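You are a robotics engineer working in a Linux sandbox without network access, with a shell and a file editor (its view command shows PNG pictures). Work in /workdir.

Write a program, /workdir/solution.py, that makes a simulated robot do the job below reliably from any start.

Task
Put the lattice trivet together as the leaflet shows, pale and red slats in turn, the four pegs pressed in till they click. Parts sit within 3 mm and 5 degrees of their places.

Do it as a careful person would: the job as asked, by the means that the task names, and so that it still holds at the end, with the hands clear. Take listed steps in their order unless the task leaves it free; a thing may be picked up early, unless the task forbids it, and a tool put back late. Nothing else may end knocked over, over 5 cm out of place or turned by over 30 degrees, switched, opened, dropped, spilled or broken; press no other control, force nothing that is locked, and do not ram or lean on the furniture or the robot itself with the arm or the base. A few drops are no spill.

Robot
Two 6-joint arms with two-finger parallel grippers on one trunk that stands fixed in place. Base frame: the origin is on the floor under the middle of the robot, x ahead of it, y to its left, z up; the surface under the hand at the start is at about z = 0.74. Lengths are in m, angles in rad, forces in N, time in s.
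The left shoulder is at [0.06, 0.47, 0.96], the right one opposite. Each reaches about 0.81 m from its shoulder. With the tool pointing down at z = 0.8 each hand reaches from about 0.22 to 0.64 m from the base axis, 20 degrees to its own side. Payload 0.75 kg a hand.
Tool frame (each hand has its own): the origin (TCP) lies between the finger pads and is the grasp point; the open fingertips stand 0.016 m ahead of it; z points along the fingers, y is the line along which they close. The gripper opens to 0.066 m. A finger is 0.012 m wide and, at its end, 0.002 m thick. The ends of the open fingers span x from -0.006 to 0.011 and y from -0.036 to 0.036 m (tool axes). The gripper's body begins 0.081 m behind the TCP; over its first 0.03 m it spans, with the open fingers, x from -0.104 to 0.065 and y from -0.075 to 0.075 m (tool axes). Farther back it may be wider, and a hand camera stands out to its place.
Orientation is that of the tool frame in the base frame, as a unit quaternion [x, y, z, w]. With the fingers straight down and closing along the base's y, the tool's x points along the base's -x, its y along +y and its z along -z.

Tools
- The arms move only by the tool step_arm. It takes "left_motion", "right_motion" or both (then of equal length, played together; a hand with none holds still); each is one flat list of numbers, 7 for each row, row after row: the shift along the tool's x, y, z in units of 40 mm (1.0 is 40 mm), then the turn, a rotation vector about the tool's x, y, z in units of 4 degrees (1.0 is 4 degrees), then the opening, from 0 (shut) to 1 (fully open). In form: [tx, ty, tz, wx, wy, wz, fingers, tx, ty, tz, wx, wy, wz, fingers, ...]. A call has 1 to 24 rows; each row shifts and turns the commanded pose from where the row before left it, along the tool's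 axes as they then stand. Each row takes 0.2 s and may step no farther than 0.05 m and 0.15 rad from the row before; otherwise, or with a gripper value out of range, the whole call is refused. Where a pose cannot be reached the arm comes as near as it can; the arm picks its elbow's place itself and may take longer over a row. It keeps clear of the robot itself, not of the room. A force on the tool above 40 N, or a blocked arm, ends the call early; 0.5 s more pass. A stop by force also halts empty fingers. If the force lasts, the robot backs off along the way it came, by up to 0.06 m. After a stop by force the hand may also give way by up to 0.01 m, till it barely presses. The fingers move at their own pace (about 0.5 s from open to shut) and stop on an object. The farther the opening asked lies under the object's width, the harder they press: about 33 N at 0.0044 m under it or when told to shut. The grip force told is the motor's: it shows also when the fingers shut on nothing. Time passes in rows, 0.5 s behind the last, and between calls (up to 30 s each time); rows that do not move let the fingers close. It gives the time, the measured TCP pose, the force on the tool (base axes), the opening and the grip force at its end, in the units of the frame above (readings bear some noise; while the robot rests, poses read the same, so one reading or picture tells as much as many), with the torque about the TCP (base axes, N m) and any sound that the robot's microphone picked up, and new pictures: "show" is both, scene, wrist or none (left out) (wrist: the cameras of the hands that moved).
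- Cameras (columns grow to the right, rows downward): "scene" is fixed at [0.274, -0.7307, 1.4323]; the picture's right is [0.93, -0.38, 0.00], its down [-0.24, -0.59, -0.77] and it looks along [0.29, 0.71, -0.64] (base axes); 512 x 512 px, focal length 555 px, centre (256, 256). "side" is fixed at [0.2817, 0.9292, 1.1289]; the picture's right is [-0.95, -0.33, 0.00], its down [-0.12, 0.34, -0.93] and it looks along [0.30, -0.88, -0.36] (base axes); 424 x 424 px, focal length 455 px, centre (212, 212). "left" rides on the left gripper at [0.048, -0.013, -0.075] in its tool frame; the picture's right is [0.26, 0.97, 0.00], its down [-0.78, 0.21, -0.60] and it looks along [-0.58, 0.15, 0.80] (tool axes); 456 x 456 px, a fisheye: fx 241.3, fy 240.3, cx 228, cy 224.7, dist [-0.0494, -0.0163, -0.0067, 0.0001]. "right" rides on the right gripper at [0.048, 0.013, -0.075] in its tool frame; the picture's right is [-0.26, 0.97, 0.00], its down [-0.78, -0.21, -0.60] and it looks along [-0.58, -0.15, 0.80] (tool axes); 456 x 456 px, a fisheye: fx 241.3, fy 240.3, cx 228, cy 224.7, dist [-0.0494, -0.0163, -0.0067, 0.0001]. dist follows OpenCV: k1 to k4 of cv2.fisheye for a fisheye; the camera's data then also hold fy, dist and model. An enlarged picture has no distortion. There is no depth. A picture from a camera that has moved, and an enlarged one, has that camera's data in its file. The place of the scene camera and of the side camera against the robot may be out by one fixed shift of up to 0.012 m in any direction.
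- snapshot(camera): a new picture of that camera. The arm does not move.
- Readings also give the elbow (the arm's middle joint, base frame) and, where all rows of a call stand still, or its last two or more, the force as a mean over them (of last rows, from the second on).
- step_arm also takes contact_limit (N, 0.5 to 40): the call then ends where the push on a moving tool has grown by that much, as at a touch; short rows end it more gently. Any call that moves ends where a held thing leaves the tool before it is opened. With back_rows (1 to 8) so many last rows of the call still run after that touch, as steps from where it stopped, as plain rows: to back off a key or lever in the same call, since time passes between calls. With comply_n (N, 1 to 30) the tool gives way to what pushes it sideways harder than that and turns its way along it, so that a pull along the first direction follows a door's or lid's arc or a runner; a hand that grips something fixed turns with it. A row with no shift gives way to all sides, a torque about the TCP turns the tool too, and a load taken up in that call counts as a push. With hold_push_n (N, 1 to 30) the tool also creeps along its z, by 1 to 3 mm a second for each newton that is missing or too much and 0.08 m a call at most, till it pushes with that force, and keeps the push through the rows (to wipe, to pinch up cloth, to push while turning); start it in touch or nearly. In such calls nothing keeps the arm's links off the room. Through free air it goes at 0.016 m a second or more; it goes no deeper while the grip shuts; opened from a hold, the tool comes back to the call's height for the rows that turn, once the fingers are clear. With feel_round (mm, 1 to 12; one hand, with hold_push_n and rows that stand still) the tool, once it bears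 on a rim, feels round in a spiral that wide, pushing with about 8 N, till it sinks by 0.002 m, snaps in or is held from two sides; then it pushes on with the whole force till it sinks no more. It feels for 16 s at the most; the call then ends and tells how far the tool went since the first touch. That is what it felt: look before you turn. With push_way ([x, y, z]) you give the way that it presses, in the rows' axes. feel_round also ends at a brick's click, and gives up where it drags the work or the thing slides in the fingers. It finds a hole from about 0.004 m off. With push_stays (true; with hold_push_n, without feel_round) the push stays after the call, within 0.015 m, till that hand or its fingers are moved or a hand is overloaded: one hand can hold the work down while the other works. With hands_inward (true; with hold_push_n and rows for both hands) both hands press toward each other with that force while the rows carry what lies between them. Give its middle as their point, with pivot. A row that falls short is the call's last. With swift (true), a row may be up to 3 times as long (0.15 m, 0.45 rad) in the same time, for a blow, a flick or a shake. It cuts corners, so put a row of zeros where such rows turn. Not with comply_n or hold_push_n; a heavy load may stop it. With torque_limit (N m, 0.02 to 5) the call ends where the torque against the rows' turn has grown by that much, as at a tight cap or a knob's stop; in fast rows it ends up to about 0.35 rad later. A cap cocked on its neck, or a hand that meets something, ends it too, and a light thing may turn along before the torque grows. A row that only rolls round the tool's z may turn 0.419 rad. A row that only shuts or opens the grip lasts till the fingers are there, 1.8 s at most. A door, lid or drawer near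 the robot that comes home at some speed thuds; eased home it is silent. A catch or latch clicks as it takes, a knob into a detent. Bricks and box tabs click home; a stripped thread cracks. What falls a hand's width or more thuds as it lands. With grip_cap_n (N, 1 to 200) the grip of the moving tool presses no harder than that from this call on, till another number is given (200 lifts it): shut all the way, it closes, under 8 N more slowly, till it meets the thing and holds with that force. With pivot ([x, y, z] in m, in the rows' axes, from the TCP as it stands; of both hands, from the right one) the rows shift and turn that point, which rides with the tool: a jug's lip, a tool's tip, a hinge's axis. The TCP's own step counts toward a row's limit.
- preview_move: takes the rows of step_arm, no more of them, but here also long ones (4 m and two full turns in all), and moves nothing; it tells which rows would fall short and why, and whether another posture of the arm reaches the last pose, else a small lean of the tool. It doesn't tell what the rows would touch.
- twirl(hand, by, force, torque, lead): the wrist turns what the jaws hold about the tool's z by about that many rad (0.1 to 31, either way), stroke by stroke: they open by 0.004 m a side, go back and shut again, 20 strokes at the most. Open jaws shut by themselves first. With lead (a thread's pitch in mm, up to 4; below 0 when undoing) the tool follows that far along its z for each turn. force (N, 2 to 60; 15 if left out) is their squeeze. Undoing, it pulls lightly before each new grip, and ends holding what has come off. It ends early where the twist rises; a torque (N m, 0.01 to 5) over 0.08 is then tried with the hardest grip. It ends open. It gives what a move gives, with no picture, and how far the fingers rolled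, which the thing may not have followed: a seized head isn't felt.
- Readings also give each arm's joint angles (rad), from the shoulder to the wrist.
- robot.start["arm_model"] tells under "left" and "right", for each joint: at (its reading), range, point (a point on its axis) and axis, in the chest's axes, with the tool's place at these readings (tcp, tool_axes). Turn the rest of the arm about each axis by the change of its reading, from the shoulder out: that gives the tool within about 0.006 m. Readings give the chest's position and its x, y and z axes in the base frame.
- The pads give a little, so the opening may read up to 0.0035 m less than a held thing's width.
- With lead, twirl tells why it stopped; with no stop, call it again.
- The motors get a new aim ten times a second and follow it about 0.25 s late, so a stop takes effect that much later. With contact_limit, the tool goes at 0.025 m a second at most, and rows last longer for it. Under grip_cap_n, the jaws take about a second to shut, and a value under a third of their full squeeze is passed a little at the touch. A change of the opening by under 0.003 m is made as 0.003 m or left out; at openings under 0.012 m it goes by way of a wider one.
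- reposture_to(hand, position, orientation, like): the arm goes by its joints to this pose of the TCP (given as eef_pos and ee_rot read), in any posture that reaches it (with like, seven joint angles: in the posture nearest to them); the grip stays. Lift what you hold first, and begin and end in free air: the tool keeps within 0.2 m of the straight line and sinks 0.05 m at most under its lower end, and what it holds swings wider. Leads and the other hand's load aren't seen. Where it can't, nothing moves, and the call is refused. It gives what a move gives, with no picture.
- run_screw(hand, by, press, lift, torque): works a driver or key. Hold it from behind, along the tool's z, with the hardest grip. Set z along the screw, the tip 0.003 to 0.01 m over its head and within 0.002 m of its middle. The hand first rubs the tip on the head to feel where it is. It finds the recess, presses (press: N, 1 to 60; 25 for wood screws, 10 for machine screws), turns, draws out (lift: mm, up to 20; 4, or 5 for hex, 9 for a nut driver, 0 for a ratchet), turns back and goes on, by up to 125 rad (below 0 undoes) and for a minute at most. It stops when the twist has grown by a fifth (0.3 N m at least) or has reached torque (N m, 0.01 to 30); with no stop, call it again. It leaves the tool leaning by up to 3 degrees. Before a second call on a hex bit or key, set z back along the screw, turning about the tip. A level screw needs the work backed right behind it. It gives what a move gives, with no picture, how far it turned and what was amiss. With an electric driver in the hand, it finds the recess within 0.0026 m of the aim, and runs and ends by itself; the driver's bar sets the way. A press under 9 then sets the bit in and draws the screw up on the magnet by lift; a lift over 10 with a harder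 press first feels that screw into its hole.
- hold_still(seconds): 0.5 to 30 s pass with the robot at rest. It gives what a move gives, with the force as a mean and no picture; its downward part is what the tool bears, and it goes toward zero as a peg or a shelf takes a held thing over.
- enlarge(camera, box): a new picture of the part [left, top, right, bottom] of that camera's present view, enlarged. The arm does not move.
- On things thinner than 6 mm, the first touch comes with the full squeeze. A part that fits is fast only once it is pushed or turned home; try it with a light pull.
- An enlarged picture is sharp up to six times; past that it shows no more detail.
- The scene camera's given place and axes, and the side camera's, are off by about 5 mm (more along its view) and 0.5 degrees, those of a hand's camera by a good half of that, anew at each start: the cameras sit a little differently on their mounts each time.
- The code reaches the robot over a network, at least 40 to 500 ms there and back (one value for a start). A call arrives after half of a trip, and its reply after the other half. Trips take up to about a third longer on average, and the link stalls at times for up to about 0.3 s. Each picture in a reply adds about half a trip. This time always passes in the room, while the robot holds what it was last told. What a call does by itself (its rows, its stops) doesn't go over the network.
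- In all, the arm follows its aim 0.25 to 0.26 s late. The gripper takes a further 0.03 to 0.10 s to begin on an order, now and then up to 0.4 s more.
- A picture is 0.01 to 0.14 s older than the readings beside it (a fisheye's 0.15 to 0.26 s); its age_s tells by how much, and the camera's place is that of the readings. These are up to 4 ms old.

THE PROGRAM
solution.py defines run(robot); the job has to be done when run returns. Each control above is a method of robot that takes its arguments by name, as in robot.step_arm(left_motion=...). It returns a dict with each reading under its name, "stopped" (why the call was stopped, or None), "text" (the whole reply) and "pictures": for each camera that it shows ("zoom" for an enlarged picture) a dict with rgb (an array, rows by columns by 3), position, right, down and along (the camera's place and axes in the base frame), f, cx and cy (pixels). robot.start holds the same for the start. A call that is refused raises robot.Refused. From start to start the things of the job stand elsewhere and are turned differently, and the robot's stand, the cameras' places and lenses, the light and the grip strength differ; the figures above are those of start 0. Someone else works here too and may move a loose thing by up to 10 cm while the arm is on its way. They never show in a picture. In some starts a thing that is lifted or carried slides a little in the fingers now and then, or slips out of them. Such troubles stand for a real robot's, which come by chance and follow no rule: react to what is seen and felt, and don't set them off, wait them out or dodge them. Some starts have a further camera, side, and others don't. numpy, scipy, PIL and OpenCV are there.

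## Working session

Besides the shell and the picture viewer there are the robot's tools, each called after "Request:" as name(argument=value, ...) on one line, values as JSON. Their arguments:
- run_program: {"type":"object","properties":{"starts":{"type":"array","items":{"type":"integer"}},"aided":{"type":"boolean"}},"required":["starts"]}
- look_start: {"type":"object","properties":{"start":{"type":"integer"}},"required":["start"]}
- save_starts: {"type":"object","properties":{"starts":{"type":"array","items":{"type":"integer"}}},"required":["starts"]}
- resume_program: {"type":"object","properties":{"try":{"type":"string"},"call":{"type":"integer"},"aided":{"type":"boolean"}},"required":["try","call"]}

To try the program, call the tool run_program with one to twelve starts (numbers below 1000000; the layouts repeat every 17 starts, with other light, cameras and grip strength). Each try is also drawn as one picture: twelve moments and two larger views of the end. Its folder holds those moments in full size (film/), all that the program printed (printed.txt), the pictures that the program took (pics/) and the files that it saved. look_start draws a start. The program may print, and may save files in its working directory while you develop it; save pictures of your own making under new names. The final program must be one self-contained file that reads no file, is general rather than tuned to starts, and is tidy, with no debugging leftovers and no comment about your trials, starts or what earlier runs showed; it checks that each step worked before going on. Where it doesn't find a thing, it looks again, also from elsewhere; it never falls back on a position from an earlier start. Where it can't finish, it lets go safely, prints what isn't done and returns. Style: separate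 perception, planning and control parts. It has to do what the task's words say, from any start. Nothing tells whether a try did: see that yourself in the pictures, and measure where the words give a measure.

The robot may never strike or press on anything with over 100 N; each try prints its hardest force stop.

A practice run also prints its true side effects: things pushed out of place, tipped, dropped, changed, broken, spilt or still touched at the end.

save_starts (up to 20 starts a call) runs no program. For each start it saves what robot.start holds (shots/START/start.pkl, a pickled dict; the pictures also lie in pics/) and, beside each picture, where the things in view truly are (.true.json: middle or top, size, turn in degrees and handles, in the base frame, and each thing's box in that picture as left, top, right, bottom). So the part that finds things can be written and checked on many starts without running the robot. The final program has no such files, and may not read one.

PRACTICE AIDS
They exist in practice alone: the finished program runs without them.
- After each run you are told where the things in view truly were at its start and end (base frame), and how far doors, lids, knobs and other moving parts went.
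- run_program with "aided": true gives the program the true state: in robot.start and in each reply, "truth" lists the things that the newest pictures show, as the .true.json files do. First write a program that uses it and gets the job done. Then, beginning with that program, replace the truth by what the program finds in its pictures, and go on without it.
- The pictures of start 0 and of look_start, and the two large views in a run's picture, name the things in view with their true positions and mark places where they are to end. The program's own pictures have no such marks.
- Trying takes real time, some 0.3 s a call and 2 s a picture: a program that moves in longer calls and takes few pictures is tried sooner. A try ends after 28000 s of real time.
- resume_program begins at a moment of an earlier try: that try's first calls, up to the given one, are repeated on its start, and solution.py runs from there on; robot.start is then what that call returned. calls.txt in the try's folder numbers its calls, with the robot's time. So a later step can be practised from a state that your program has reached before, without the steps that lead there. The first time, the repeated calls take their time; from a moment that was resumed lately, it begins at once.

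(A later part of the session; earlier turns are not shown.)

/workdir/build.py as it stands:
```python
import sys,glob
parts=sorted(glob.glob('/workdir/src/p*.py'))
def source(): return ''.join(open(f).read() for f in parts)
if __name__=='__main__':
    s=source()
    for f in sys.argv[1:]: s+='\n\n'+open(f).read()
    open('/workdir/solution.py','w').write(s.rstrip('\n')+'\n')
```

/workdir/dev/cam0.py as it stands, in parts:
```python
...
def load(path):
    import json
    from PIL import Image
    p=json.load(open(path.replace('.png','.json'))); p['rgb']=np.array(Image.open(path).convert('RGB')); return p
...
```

Request:
run_program(starts=[0,2,3,4,6,7,9,13,15,16], aided=true)

```text
start 0: the program ran to its end; ended at 153 s after 46 calls; force stops 0; side effects: none; picture: runs/010_start0/film.png
truly, at the start (base frame, m): trivet frame middle [0.514, 0.015, 0.752], turned -166.0 degrees; long dark runner middle [0.535, 0.201, 0.76], turned 0.0 degrees; long dark runner middle [0.523, 0.256, 0.76], turned 177.0 degrees; long dark runner middle [0.535, 0.289, 0.76], turned 0.0 degrees; pale slat middle [0.409, -0.301, 0.763], turned -88.0 degrees; red slat middle [0.547, -0.296, 0.763], turned -88.0 degrees; pale slat middle [0.727, -0.32, 0.746], turned -90.0 degrees; red slat middle [0.61, -0.308, 0.763], turned 91.0 degrees; pale slat middle [0.501, -0.298, 0.763], turned -88.0 degrees; end bar middle [0.55, 0.339, 0.756], turned -90.0 degrees; end bar middle [0.654, -0.292, 0.756], turned 2.0 degrees; brass peg middle [0.396, 0.437, 0.747], turned 60.0 degrees; brass peg middle [0.52, 0.395, 0.77], turned 90.0 degrees; brass peg middle [0.736, 0.424, 0.747], turned 30.0 degrees; brass peg middle [0.676, 0.434, 0.747], turned 0.0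 degrees; runner board middle [0.55, 0.297, 0.759], turned -90.0 degrees
truly, at the end (base frame, m): trivet frame middle [0.514, 0.015, 0.752], turned -166.0 degrees; long dark runner middle [0.535, 0.201, 0.76], turned 0.0 degrees; long dark runner middle [0.523, 0.256, 0.76], turned 177.0 degrees; long dark runner middle [0.535, 0.289, 0.76], turned 0.0 degrees; pale slat middle [0.409, -0.301, 0.763], turned -88.0 degrees; red slat middle [0.547, -0.296, 0.763], turned -88.0 degrees; pale slat middle [0.727, -0.32, 0.746], turned -90.0 degrees; red slat middle [0.61, -0.308, 0.763], turned 91.0 degrees; pale slat middle [0.501, -0.298, 0.763], turned -88.0 degrees; end bar middle [0.55, 0.339, 0.756], turned -90.0 degrees; end bar middle [0.654, -0.292, 0.756], turned 2.0 degrees; brass peg middle [0.396, 0.437, 0.747], turned 60.0 degrees; brass peg middle [0.52, 0.395, 0.77], turned 90.0 degrees; brass peg middle [0.736, 0.424, 0.747], turned 30.0 degrees; brass peg middle [0.676, 0.434, 0.747], turned 0.0 degrees; yellow t-shirt middle [0.669, -0.535, 0.775], its own corners (two of the hem, then the upper outer ends) [[0.589, -0.53, 0.742], [0.664, -0.512, 0.741], [0.686, -0.633, 0.741], [0.609, -0.462, 0.743]], the middle of its top edge [0.761, -0.587, 0.742], 17% lying open
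no view close trivet leaflet
no view close trivet leaflet
33 [[[-3.7, 1.8, -2.7, -0.1, 1.8, -8.7], [0.3, -1.3, -4.4, 1.8, -0.7, -2.6]], [[1.7, -0.5, -6.5, 0.0, 0.9, 0.3], [-2.3, 1.6, -3.7, 2.1, -0.3, -2.2]]]

start 2: the program ran to its end; ended at 142 s after 42 calls; force stops 0; side effects: none; picture: runs/010_start2/film.png
truly, at the start (base frame, m): trivet frame middle [0.502, 0.071, 0.752], turned 13.0 degrees; long dark runner middle [0.48, 0.239, 0.76], turned -173.0 degrees; long dark runner middle [0.557, 0.305, 0.76], turned 1.0 degrees; long dark runner middle [0.535, 0.339, 0.76], turned 0.0 degrees; pale slat middle [0.381, -0.26, 0.763], turned -103.0 degrees; red slat middle [0.536, -0.23, 0.763], turned -89.0 degrees; pale slat middle [0.444, -0.232, 0.763], turned -89.0 degrees; red slat middle [0.576, -0.188, 0.763], turned 90.0 degrees; pale slat middle [0.49, -0.219, 0.763], turned 106.0 degrees; end bar middle [0.619, 0.392, 0.756], turned -97.0 degrees; end bar middle [0.7, -0.281, 0.756], turned 126.0 degrees; brass peg middle [0.434, 0.369, 0.757], turned -114.0 degrees; brass peg middle [0.52, 0.445, 0.77], turned 90.0 degrees; brass peg middle [0.763, 0.467, 0.747], turned -172.0 degrees; brass peg middle [0.683, 0.447, 0.757], turned -80.0 degrees; slat board middle [0.533, -0.23, 0.745], turned -89.0 degrees
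truly, at the end (base frame, m): trivet frame middle [0.502, 0.071, 0.752], turned 13.0 degrees; long dark runner middle [0.48, 0.239, 0.76], turned -173.0 degrees; long dark runner middle [0.557, 0.305, 0.76], turned 1.0 degrees; long dark runner middle [0.535, 0.339, 0.76], turned 0.0 degrees; pale slat middle [0.381, -0.26, 0.763], turned -103.0 degrees; red slat middle [0.536, -0.23, 0.763], turned -89.0 degrees; pale slat middle [0.444, -0.232, 0.763], turned -89.0 degrees; red slat middle [0.576, -0.188, 0.763], turned 90.0 degrees; pale slat middle [0.49, -0.219, 0.763], turned 106.0 degrees; end bar middle [0.619, 0.392, 0.756], turned -97.0 degrees; end bar middle [0.7, -0.281, 0.756], turned 126.0 degrees; brass peg middle [0.434, 0.369, 0.757], turned -114.0 degrees; brass peg middle [0.52, 0.445, 0.77], turned 90.0 degrees; brass peg middle [0.763, 0.467, 0.747], turned -172.0 degrees; brass peg middle [0.683, 0.447, 0.757], turned -80.0 degrees; runner board middle [0.55, 0.347, 0.759], turned -90.0 degrees
no view close trivet leaflet
32 [[[-0.7, -4.2, 2.1, -0.7, 0.4, -1.0], [-0.9, -4.2, 0.8, -0.0, -3.5, -0.2]], [[-2.8, -1.7, 2.4, 2.2, 0.5, -3.9], [-0.8, -3.1, -1.6, 2.5, 1.5, -1.2]]]

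start 3: the program ran to its end; ended at 156 s after 46 calls; force stops 0; side effects: none; picture: runs/010_start3/film.png
truly, at the start (base frame, m): trivet frame middle [0.556, 0.058, 0.752], turned -177.0 degrees; long dark runner middle [0.417, 0.2, 0.76], turned 174.0 degrees; long dark runner middle [0.527, 0.242, 0.76], turned -2.0 degrees; long dark runner middle [0.528, 0.286, 0.76], turned -2.0 degrees; pale slat middle [0.376, -0.302, 0.761], turned -68.0 degrees; red slat middle [0.403, -0.159, 0.746], turned 179.0 degrees; pale slat middle [0.577, -0.396, 0.763], turned -4.0 degrees; red slat middle [0.694, -0.263, 0.763], turned 14.0 degrees; pale slat middle [0.507, -0.297, 0.763], turned -90.0 degrees; end bar middle [0.545, 0.335, 0.756], turned -92.0 degrees; end bar middle [0.704, -0.33, 0.756], turned 84.0 degrees; brass peg middle [0.376, 0.376, 0.753], turned 168.0 degrees; brass peg middle [0.517, 0.392, 0.77], turned 88.0 degrees; brass peg middle [0.641, 0.422, 0.752], turned 96.0 degrees; brass peg middle [0.736, 0.39, 0.747], turned 32.0 degrees; runner board middle [0.543, 0.293, 0.759], turned -92.0 degrees
truly, at the end (base frame, m): trivet frame middle [0.517, -0.034, 0.752], turned -177.0 degrees; long dark runner middle [0.417, 0.2, 0.76], turned 174.0 degrees; long dark runner middle [0.527, 0.242, 0.76], turned -2.0 degrees; long dark runner middle [0.528, 0.286, 0.76], turned -2.0 degrees; pale slat middle [0.376, -0.302, 0.761], turned -68.0 degrees; red slat middle [0.403, -0.159, 0.746], turned 179.0 degrees; pale slat middle [0.577, -0.396, 0.763], turned -4.0 degrees; red slat middle [0.694, -0.263, 0.763], turned 14.0 degrees; pale slat middle [0.507, -0.297, 0.763], turned -90.0 degrees; end bar middle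 [0.545, 0.335, 0.756], turned -92.0 degrees; end bar middle [0.704, -0.33, 0.756], turned 84.0 degrees; brass peg middle [0.376, 0.376, 0.753], turned 168.0 degrees; brass peg middle [0.517, 0.392, 0.77], turned 88.0 degrees; brass peg middle [0.641, 0.422, 0.752], turned 96.0 degrees; brass peg middle [0.736, 0.39, 0.747], turned 32.0 degrees; yellow t-shirt middle [0.669, -0.535, 0.775], its own corners (two of the hem, then the upper outer ends) [[0.589, -0.53, 0.742], [0.664, -0.512, 0.741], [0.686, -0.633, 0.741], [0.609, -0.462, 0.743]], the middle of its top edge [0.761, -0.587, 0.742], 17% lying open
33 [[[-5.1, -1.8, -2.8, 4.6, -3.1, -1.7], [-3.1, -2.8, 1.2, 2.0, -1.7, -9.3]], [[0.8, -1.2, -3.7, 0.9, -1.7, -0.9], [0.9, -3.7, -0.8, -3.5, 0.9, 1.2]]]

start 4: the program ran to its end; ended at 130 s after 39 calls; force stops 0; side effects: none; picture: runs/010_start4/film.png
truly, at the start (base frame, m): trivet frame middle [0.449, 0.009, 0.752], turned 147.0 degrees; long dark runner middle [0.694, 0.285, 0.76], turned -91.0 degrees; long dark runner middle [0.535, 0.245, 0.76], turned 0.0 degrees; long dark runner middle [0.535, 0.289, 0.76], turned 0.0 degrees; pale slat middle [0.415, -0.297, 0.763], turned -90.0 degrees; red slat middle [0.553, -0.297, 0.763], turned -90.0 degrees; pale slat middle [0.461, -0.297, 0.763], turned -90.0 degrees; red slat middle [0.585, -0.27, 0.763], turned 92.0 degrees; pale slat middle [0.506, -0.228, 0.763], turned -93.0 degrees; end bar middle [0.55, 0.339, 0.756], turned -90.0 degrees; end bar middle [0.719, -0.327, 0.756], turned -131.0 degrees; brass peg middle [0.377, 0.396, 0.752], turned -173.0 degrees; brass peg middle [0.455, 0.195, 0.757], turned 79.0 degrees; brass peg middle [0.576, 0.468, 0.747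], turned 172.0 degrees; brass peg middle [0.545, 0.439, 0.747], turned -26.0 degrees; slat board middle [0.55, -0.297, 0.745], turned -90.0 degrees
truly, at the end (base frame, m): trivet frame middle [0.449, 0.009, 0.752], turned 147.0 degrees; long dark runner middle [0.694, 0.285, 0.76], turned -91.0 degrees; long dark runner middle [0.535, 0.245, 0.76], turned 0.0 degrees; long dark runner middle [0.535, 0.289, 0.76], turned 0.0 degrees; pale slat middle [0.415, -0.297, 0.763], turned -90.0 degrees; red slat middle [0.553, -0.297, 0.763], turned -90.0 degrees; pale slat middle [0.461, -0.297, 0.763], turned -90.0 degrees; red slat middle [0.585, -0.27, 0.763], turned 92.0 degrees; pale slat middle [0.506, -0.228, 0.763], turned -93.0 degrees; end bar middle [0.55, 0.339, 0.756], turned -90.0 degrees; end bar middle [0.719, -0.327, 0.756], turned -131.0 degrees; brass peg middle [0.377, 0.396, 0.752], turned -173.0 degrees; brass peg middle [0.455, 0.195, 0.757], turned 79.0 degrees; brass peg middle [0.576, 0.468, 0.747], turned 172.0 degrees; brass peg middle [0.545, 0.439, 0.747], turned -26.0 degrees; runner board middle [0.55, 0.297, 0.759], turned -90.0 degrees
31 [[[0.0, -2.4, 1.6, 0.3, 0.3, 1.3], [0.1, -6.2, 0.9, -0.1, -2.2, -2.8]], [[0.1, 2.9, -7.6, -3.5, 4.4, 3.1], [0.9, -1.0, -5.4, -2.1, 2.7, 1.9]]]

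start 6: the program ran to its end; ended at 186 s after 47 calls; force stops 0; side effects: none; picture: runs/010_start6/film.png
truly, at the start (base frame, m): trivet frame middle [0.507, -0.011, 0.752], turned 23.0 degrees; long dark runner middle [0.484, 0.158, 0.746], turned 1.0 degrees; long dark runner middle [0.535, 0.245, 0.76], turned 0.0 degrees; long dark runner middle [0.535, 0.289, 0.76], turned 0.0 degrees; pale slat middle [0.415, -0.297, 0.763], turned -90.0 degrees; red slat middle [0.553, -0.297, 0.763], turned -90.0 degrees; pale slat middle [0.461, -0.297, 0.763], turned -90.0 degrees; red slat middle [0.614, -0.262, 0.763], turned -98.0 degrees; pale slat middle [0.507, -0.297, 0.763], turned -90.0 degrees; end bar middle [0.55, 0.339, 0.756], turned -90.0 degrees; end bar middle [0.718, -0.346, 0.755], turned -27.0 degrees; brass peg middle [0.34, 0.254, 0.747], turned 55.0 degrees; brass peg middle [0.52, 0.395, 0.77], turned 90.0 degrees; brass peg middle [0.696, 0.411, 0.757], turned -108.0 degrees; brass peg middle [0.583, 0.368, 0.757], turned -130.0 degrees; runner board middle [0.55, 0.297, 0.759], turned -90.0 degrees
truly, at the end (base frame, m): trivet frame middle [0.507, -0.011, 0.752], turned 23.0 degrees; long dark runner middle [0.484, 0.158, 0.746], turned 1.0 degrees; long dark runner middle [0.535, 0.245, 0.76], turned 0.0 degrees; long dark runner middle [0.535, 0.289, 0.76], turned 0.0 degrees; pale slat middle [0.415, -0.297, 0.763], turned -90.0 degrees; red slat middle [0.553, -0.297, 0.763], turned -90.0 degrees; pale slat middle [0.461, -0.297, 0.763], turned -90.0 degrees; red slat middle [0.614, -0.262, 0.763], turned -98.0 degrees; pale slat middle [0.507, -0.297, 0.763], turned -90.0 degrees; end bar middle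 [0.55, 0.339, 0.756], turned -90.0 degrees; end bar middle [0.718, -0.346, 0.755], turned -27.0 degrees; brass peg middle [0.34, 0.254, 0.747], turned 55.0 degrees; brass peg middle [0.52, 0.395, 0.77], turned 90.0 degrees; brass peg middle [0.696, 0.411, 0.757], turned -108.0 degrees; brass peg middle [0.583, 0.368, 0.757], turned -130.0 degrees; yellow t-shirt middle [0.669, -0.535, 0.775], its own corners (two of the hem, then the upper outer ends) [[0.588, -0.53, 0.742], [0.664, -0.512, 0.741], [0.685, -0.633, 0.741], [0.608, -0.462, 0.743]], the middle of its top edge [0.761, -0.587, 0.742], 17% lying open
no view close trivet leaflet
31 [[[2.1, -0.4, 1.2, 0.8, 1.0, 2.1], [0.5, -4.0, -1.8, -0.5, 0.7, 3.2]], [[-0.2, -7.9, 3.9, -3.2, -0.1, 2.3], [2.3, -5.9, 3.1, 0.5, -2.0, 0.5]]]

start 7: the program ran to its end; ended at 161 s after 46 calls; force stops 0; side effects: none; picture: runs/010_start7/film.png
truly, at the start (base frame, m): trivet frame middle [0.494, -0.085, 0.752], turned 7.0 degrees; long dark runner middle [0.407, 0.072, 0.759], turned -166.0 degrees; long dark runner middle [0.535, 0.145, 0.76], turned 0.0 degrees; long dark runner middle [0.535, 0.189, 0.76], turned 0.0 degrees; pale slat middle [0.677, -0.439, 0.763], turned -24.0 degrees; red slat middle [0.533, -0.391, 0.763], turned -88.0 degrees; pale slat middle [0.378, -0.28, 0.763], turned -172.0 degrees; red slat middle [0.573, -0.254, 0.746], turned 0.0 degrees; pale slat middle [0.487, -0.392, 0.763], turned -88.0 degrees; end bar middle [0.55, 0.239, 0.756], turned -90.0 degrees; end bar middle [0.701, -0.356, 0.755], turned -92.0 degrees; brass peg middle [0.484, 0.35, 0.747], turned 84.0 degrees; brass peg middle [0.577, 0.058, 0.747], turned -108.0 degrees; brass peg middle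 [0.745, 0.308, 0.747], turned -41.0 degrees; brass peg middle [0.552, 0.353, 0.747], turned 43.0 degrees; runner board middle [0.55, 0.197, 0.759], turned -90.0 degrees
truly, at the end (base frame, m): trivet frame middle [0.494, -0.085, 0.752], turned 7.0 degrees; long dark runner middle [0.407, 0.072, 0.759], turned -166.0 degrees; long dark runner middle [0.535, 0.145, 0.76], turned 0.0 degrees; long dark runner middle [0.535, 0.189, 0.76], turned 0.0 degrees; pale slat middle [0.677, -0.439, 0.763], turned -24.0 degrees; red slat middle [0.533, -0.391, 0.763], turned -88.0 degrees; pale slat middle [0.378, -0.28, 0.763], turned -172.0 degrees; red slat middle [0.573, -0.254, 0.746], turned 0.0 degrees; pale slat middle [0.487, -0.392, 0.763], turned -88.0 degrees; end bar middle [0.55, 0.239, 0.756], turned -90.0 degrees; end bar middle [0.701, -0.356, 0.755], turned -92.0 degrees; brass peg middle [0.484, 0.35, 0.747], turned 84.0 degrees; brass peg middle [0.577, 0.058, 0.747], turned -108.0 degrees; brass peg middle [0.745, 0.308, 0.747], turned -41.0 degrees; brass peg middle [0.552, 0.353, 0.747], turned 43.0 degrees; slat board middle [0.53, -0.391, 0.745], turned -88.0 degrees
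no view close trivet leaflet
32 [[[3.7, -0.3, -5.5, 1.3, 4.6, 0.7], [-1.2, 1.4, -3.9, -0.8, 0.4, 1.1]], [[1.0, -1.2, 4.5, -0.8, 0.3, 3.2], [1.0, -6.6, 1.9, 0.0, -0.4, 0.6]]]

start 9: the program ran to its end; ended at 129 s after 39 calls; force stops 0; side effects: none; picture: runs/010_start9/film.png
truly, at the start (base frame, m): trivet frame middle [0.548, 0.012, 0.752], turned 166.0 degrees; long dark runner middle [0.585, 0.201, 0.76], turned 0.0 degrees; long dark runner middle [0.585, 0.245, 0.76], turned 0.0 degrees; long dark runner middle [0.585, 0.289, 0.76], turned 0.0 degrees; pale slat middle [0.524, -0.183, 0.763], turned -8.0 degrees; red slat middle [0.598, -0.295, 0.763], turned -92.0 degrees; pale slat middle [0.5, -0.321, 0.763], turned 78.0 degrees; red slat middle [0.641, -0.315, 0.763], turned 77.0 degrees; pale slat middle [0.552, -0.293, 0.763], turned -92.0 degrees; end bar middle [0.6, 0.339, 0.756], turned -90.0 degrees; end bar middle [0.763, -0.334, 0.755], turned 112.0 degrees; brass peg middle [0.443, 0.445, 0.747], turned 62.0 degrees; brass peg middle [0.57, 0.395, 0.77], turned 90.0 degrees; brass peg middle [0.637, 0.442, 0.747], turned -146.0 degrees; brass peg middle [0.773, 0.397, 0.752], turned -45.0 degrees; runner board middle [0.6, 0.297, 0.759], turned -90.0 degrees
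truly, at the end (base frame, m): trivet frame middle [0.548, 0.012, 0.752], turned 166.0 degrees; long dark runner middle [0.585, 0.201, 0.76], turned 0.0 degrees; long dark runner middle [0.585, 0.245, 0.76], turned 0.0 degrees; long dark runner middle [0.585, 0.289, 0.76], turned 0.0 degrees; pale slat middle [0.524, -0.183, 0.763], turned -8.0 degrees; red slat middle [0.598, -0.295, 0.763], turned -92.0 degrees; pale slat middle [0.5, -0.321, 0.763], turned 78.0 degrees; red slat middle [0.641, -0.315, 0.763], turned 77.0 degrees; pale slat middle [0.552, -0.293, 0.763], turned -92.0 degrees; end bar middle [0.6, 0.339, 0.756], turned -90.0 degrees; end bar middle [0.763, -0.334, 0.755], turned 112.0 degrees; brass peg middle [0.443, 0.445, 0.747], turned 62.0 degrees; brass peg middle [0.57, 0.395, 0.77], turned 90.0 degrees; brass peg middle [0.637, 0.442, 0.747], turned -146.0 degrees; brass peg middle [0.773, 0.397, 0.752], turned -45.0 degrees; slat board middle [0.595, -0.295, 0.745], turned -92.0 degrees
no view close trivet leaflet
31 [[[1.0, 0.6, -4.8, 1.2, 2.2, 1.9], [0.6, 1.3, -3.5, -0.3, 1.8, 2.0]], [[-1.0, -1.0, -7.2, 1.5, 2.7, -0.1], [-0.9, -2.7, -1.8, -2.1, 2.4, 0.2]]]

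start 13: the program ran to its end; ended at 142 s after 43 calls; force stops 0; side effects: none; picture: runs/010_start13/film.png
truly, at the start (base frame, m): trivet frame middle [0.539, -0.047, 0.752], turned -11.0 degrees; long dark runner middle [0.568, 0.183, 0.76], turned 174.0 degrees; long dark runner middle [0.535, 0.245, 0.76], turned 0.0 degrees; long dark runner middle [0.535, 0.289, 0.76], turned 0.0 degrees; pale slat middle [0.381, -0.28, 0.762], turned 137.0 degrees; red slat middle [0.55, -0.278, 0.763], turned 102.0 degrees; pale slat middle [0.458, -0.31, 0.763], turned -90.0 degrees; red slat middle [0.596, -0.31, 0.763], turned -90.0 degrees; pale slat middle [0.504, -0.31, 0.763], turned -90.0 degrees; end bar middle [0.55, 0.339, 0.756], turned -90.0 degrees; end bar middle [0.719, -0.363, 0.755], turned -71.0 degrees; brass peg middle [0.394, 0.393, 0.757], turned 145.0 degrees; brass peg middle [0.528, 0.425, 0.747], turned -174.0 degrees; brass peg middle [0.675, 0.393, 0.757], turned -64.0 degrees; brass peg middle [0.589, 0.456, 0.747], turned 82.0 degrees; runner board middle [0.55, 0.297, 0.759], turned -90.0 degrees
truly, at the end (base frame, m): trivet frame middle [0.539, -0.047, 0.752], turned -11.0 degrees; long dark runner middle [0.568, 0.183, 0.76], turned 174.0 degrees; long dark runner middle [0.535, 0.245, 0.76], turned 0.0 degrees; long dark runner middle [0.535, 0.289, 0.76], turned 0.0 degrees; pale slat middle [0.381, -0.28, 0.762], turned 137.0 degrees; red slat middle [0.55, -0.278, 0.763], turned 102.0 degrees; pale slat middle [0.458, -0.31, 0.763], turned -90.0 degrees; red slat middle [0.596, -0.31, 0.763], turned -90.0 degrees; pale slat middle [0.504, -0.31, 0.763], turned -90.0 degrees; end bar middle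 [0.55, 0.339, 0.756], turned -90.0 degrees; end bar middle [0.719, -0.363, 0.755], turned -71.0 degrees; brass peg middle [0.394, 0.393, 0.757], turned 145.0 degrees; brass peg middle [0.528, 0.425, 0.747], turned -174.0 degrees; brass peg middle [0.675, 0.393, 0.757], turned -64.0 degrees; brass peg middle [0.589, 0.456, 0.747], turned 82.0 degrees; yellow t-shirt middle [0.669, -0.535, 0.775], its own corners (two of the hem, then the upper outer ends) [[0.588, -0.53, 0.742], [0.664, -0.512, 0.741], [0.685, -0.633, 0.741], [0.608, -0.462, 0.743]], the middle of its top edge [0.761, -0.587, 0.742], 17% lying open
no view close trivet leaflet
32 [[[1.8, -0.0, -0.6, 1.3, 0.4, -6.1], [0.6, -5.8, -3.7, -1.6, 0.2, 2.5]], [[2.5, -2.9, 2.4, 0.2, -2.0, 0.2], [0.1, -9.4, 1.0, 0.8, 0.3, 1.8]]]

start 15: the program ran to its end; ended at 125 s after 40 calls; force stops 0; side effects: none; picture: runs/010_start15/film.png
truly, at the start (base frame, m): trivet frame middle [0.565, -0.011, 0.752], turned 156.0 degrees; long dark runner middle [0.585, 0.201, 0.76], turned 0.0 degrees; long dark runner middle [0.585, 0.245, 0.76], turned 0.0 degrees; long dark runner middle [0.585, 0.289, 0.76], turned 0.0 degrees; pale slat middle [0.398, -0.336, 0.753], turned -81.0 degrees; red slat middle [0.618, -0.359, 0.763], turned 93.0 degrees; pale slat middle [0.515, -0.323, 0.763], turned 87.0 degrees; red slat middle [0.649, -0.297, 0.763], turned -90.0 degrees; pale slat middle [0.557, -0.297, 0.763], turned -90.0 degrees; end bar middle [0.6, 0.339, 0.756], turned -90.0 degrees; end bar middle [0.761, -0.336, 0.756], turned 132.0 degrees; brass peg middle [0.406, 0.341, 0.747], turned -7.0 degrees; brass peg middle [0.57, 0.395, 0.77], turned 90.0 degrees; brass peg middle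 [0.731, 0.387, 0.757], turned 45.0 degrees; brass peg middle [0.681, 0.436, 0.748], turned -158.0 degrees; slat board middle [0.6, -0.297, 0.745], turned -90.0 degrees
truly, at the end (base frame, m): trivet frame middle [0.565, -0.011, 0.752], turned 156.0 degrees; long dark runner middle [0.585, 0.201, 0.76], turned 0.0 degrees; long dark runner middle [0.585, 0.245, 0.76], turned 0.0 degrees; long dark runner middle [0.585, 0.289, 0.76], turned 0.0 degrees; pale slat middle [0.398, -0.336, 0.753], turned -81.0 degrees; red slat middle [0.618, -0.359, 0.763], turned 93.0 degrees; pale slat middle [0.515, -0.323, 0.763], turned 87.0 degrees; red slat middle [0.649, -0.297, 0.763], turned -90.0 degrees; pale slat middle [0.557, -0.297, 0.763], turned -90.0 degrees; end bar middle [0.6, 0.339, 0.756], turned -90.0 degrees; end bar middle [0.761, -0.336, 0.756], turned 132.0 degrees; brass peg middle [0.406, 0.341, 0.747], turned -7.0 degrees; brass peg middle [0.57, 0.395, 0.77], turned 90.0 degrees; brass peg middle [0.731, 0.387, 0.757], turned 45.0 degrees; brass peg middle [0.681, 0.436, 0.748], turned -158.0 degrees; runner board middle [0.6, 0.297, 0.759], turned -90.0 degrees
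no view close trivet leaflet
33 [[[-2.7, 3.2, -9.8, 2.4, -1.8, -4.9], [-0.4, 0.5, -1.5, -2.2, 2.4, -2.4]], [[1.7, -4.1, -2.4, 0.2, 0.3, 2.2], [-0.2, -3.3, 1.2, 0.4, 2.4, 2.2]]]

start 16: the program ran to its end; ended at 155 s after 42 calls; force stops 0; side effects: none; picture: runs/010_start16/film.png
truly, at the start (base frame, m): trivet frame middle [0.528, -0.031, 0.752], turned -167.0 degrees; long dark runner middle [0.44, 0.15, 0.746], turned 174.0 degrees; long dark runner middle [0.535, 0.245, 0.76], turned 0.0 degrees; long dark runner middle [0.535, 0.289, 0.76], turned 0.0 degrees; pale slat middle [0.415, -0.297, 0.763], turned -90.0 degrees; red slat middle [0.553, -0.297, 0.763], turned -90.0 degrees; pale slat middle [0.461, -0.297, 0.763], turned -90.0 degrees; red slat middle [0.599, -0.297, 0.763], turned -90.0 degrees; pale slat middle [0.517, -0.37, 0.763], turned -94.0 degrees; end bar middle [0.55, 0.339, 0.756], turned -90.0 degrees; end bar middle [0.701, -0.317, 0.756], turned 48.0 degrees; brass peg middle [0.369, 0.318, 0.751], turned -180.0 degrees; brass peg middle [0.69, 0.331, 0.757], turned 169.0 degrees; brass peg middle [0.681, 0.439, 0.758], turned 87.0 degrees; brass peg middle [0.551, 0.446, 0.747], turned 35.0 degrees; slat board middle [0.55, -0.297, 0.745], turned -90.0 degrees
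truly, at the end (base frame, m): trivet frame middle [0.528, -0.031, 0.752], turned -167.0 degrees; long dark runner middle [0.44, 0.15, 0.746], turned 174.0 degrees; long dark runner middle [0.535, 0.245, 0.76], turned 0.0 degrees; long dark runner middle [0.535, 0.289, 0.76], turned 0.0 degrees; pale slat middle [0.415, -0.297, 0.763], turned -90.0 degrees; red slat middle [0.553, -0.297, 0.763], turned -90.0 degrees; pale slat middle [0.461, -0.297, 0.763], turned -90.0 degrees; red slat middle [0.599, -0.297, 0.763], turned -90.0 degrees; pale slat middle [0.517, -0.37, 0.763], turned -94.0 degrees; end bar middle [0.55, 0.339, 0.756], turned -90.0 degrees; end bar middle [0.701, -0.317, 0.756], turned 48.0 degrees; brass peg middle [0.369, 0.318, 0.751], turned -180.0 degrees; brass peg middle [0.69, 0.331, 0.757], turned 169.0 degrees; brass peg middle [0.681, 0.439, 0.758], turned 87.0 degrees; brass peg middle [0.551, 0.446, 0.747], turned 35.0 degrees; yellow t-shirt middle [0.669, -0.535, 0.775], its own corners (two of the hem, then the upper outer ends) [[0.588, -0.53, 0.742], [0.664, -0.512, 0.741], [0.685, -0.633, 0.741], [0.608, -0.462, 0.743]], the middle of its top edge [0.761, -0.587, 0.742], 17% lying open
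no view close trivet leaflet
28 [[[-1.2, 1.3, 0.4, 2.1, -2.1, 0.1], [-0.1, -6.4, -2.6, 1.8, 2.8, -1.8]], [[-1.5, -6.1, -1.8, -3.3, -1.0, -2.9], [0.6, -0.7, -0.0, 1.9, -1.7, 0.2]]]
```

```bash
cd /workdir; cat > dev/lib.py <<'E'
import sys,pickle,glob,time; sys.path.insert(0,'/workdir')
import build
exec(compile(build.source(),'SRC','exec'))
from PIL import Image
np.set_printoptions(precision=2,suppress=True,linewidth=200)
def mont(ims,nc,out='pics/m.png',scale=1):
    ims=[np.dstack([i]*3) if i.ndim==2 else i for i in ims]
    h=max(i.shape[0] for i in ims); w=max(i.shape[1] for i in ims)
    W=np.zeros((h*((len(ims)+nc-1)//nc),w*nc,3),np.uint8)
    for k,i in enumerate(ims): W[k//nc*h:k//nc*h+i.shape[0],k%nc*w:k%nc*w+i.shape[1]]=np.clip(i,0,255)
    if scale!=1: W=cv2.resize(W,None,fx=scale,fy=scale,interpolation=cv2.INTER_AREA if scale<1 else cv2.INTER_CUBIC)
    Image.fromarray(W).save('/workdir/'+out)
S10=[0,2,3,4,6,7,9,13,15,16]
def d10(s): return pickle.load(open(f'/workdir/runs/010_start{s}/log.pkl','rb'))
E
cat > dev/c1.py <<'E'
from lib import *
ims=[]
for s in S10:
    D=d10(s); print(s,[(t['name'][:8],t['centre'],t.get('size'),t.get('yaw'),t.get('tilt')) for t in D['truth'] if 'leaf' in t['name'] or 'board' in t['name']])
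    if s in(3,7,15,16):
        v=[d for d in D['log'] if d['tag']=='survey']; ims+=[v[i]['pic']['rgb'][:330] for i in(0,1,4,5)]
mont(ims,4)
E
python3 dev/c1.py
```

```text
0 [('runner b', [0.55, 0.297, 0.759], [0.24, 0.33, 0.038], -90.0, 0), ('trivet l', [0.815, 0.0, 0.873], [0.42, 0.193, 0.265], -90.0, 0), ('slat boa', [0.544, -0.296, 0.745], [0.24, 0.33, 0.01], -88.0, 0)]
2 [('slat boa', [0.533, -0.23, 0.745], [0.24, 0.33, 0.01], -89.0, 0), ('runner b', [0.55, 0.347, 0.759], [0.24, 0.33, 0.038], -90.0, 0), ('trivet l', [0.815, 0.05, 0.873], [0.42, 0.193, 0.265], -90.0, 0)]
3 [('runner b', [0.543, 0.293, 0.759], [0.24, 0.33, 0.038], -92.0, 0), ('trivet l', [0.815, 0.0, 0.873], [0.42, 0.193, 0.265], -90.0, 0), ('slat boa', [0.55, -0.297, 0.745], [0.24, 0.33, 0.01], -90.0, 0)]
4 [('slat boa', [0.55, -0.297, 0.745], [0.24, 0.33, 0.01], -90.0, 0), ('runner b', [0.55, 0.297, 0.759], [0.24, 0.33, 0.038], -90.0, 0)]
6 [('runner b', [0.55, 0.297, 0.759], [0.24, 0.33, 0.038], -90.0, 0), ('trivet l', [0.815, 0.0, 0.873], [0.42, 0.193, 0.265], -90.0, 0), ('slat boa', [0.55, -0.297, 0.745], [0.24, 0.33, 0.01], -90.0, 0)]
7 [('runner b', [0.55, 0.197, 0.759], [0.24, 0.33, 0.038], -90.0, 0), ('slat boa', [0.53, -0.391, 0.745], [0.24, 0.33, 0.01], -88.0, 0), ('trivet l', [0.815, -0.1, 0.873], [0.42, 0.193, 0.265], -90.0, 0)]
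9 [('runner b', [0.6, 0.297, 0.759], [0.24, 0.33, 0.038], -90.0, 0), ('slat boa', [0.595, -0.295, 0.745], [0.24, 0.33, 0.01], -92.0, 0), ('trivet l', [0.865, 0.0, 0.873], [0.42, 0.193, 0.265], -90.0, 0)]
13 [('runner b', [0.55, 0.297, 0.759], [0.24, 0.33, 0.038], -90.0, 0), ('slat boa', [0.547, -0.31, 0.745], [0.24, 0.33, 0.01], -90.0, 0), ('trivet l', [0.815, 0.0, 0.873], [0.42, 0.193, 0.265], -90.0, 0)]
15 [('slat boa', [0.6, -0.297, 0.745], [0.24, 0.33, 0.01], -90.0, 0), ('runner b', [0.6, 0.297, 0.759], [0.24, 0.33, 0.038], -90.0, 0), ('trivet l', [0.865, 0.0, 0.873], [0.42, 0.193, 0.265], -90.0, 0)]
16 [('slat boa', [0.55, -0.297, 0.745], [0.24, 0.33, 0.01], -90.0, 0), ('runner b', [0.55, 0.297, 0.759], [0.24, 0.33, 0.038], -90.0, 0), ('trivet l', [0.817, 0.001, 0.873], [0.42, 0.193, 0.265], -90.0, 0)]
```

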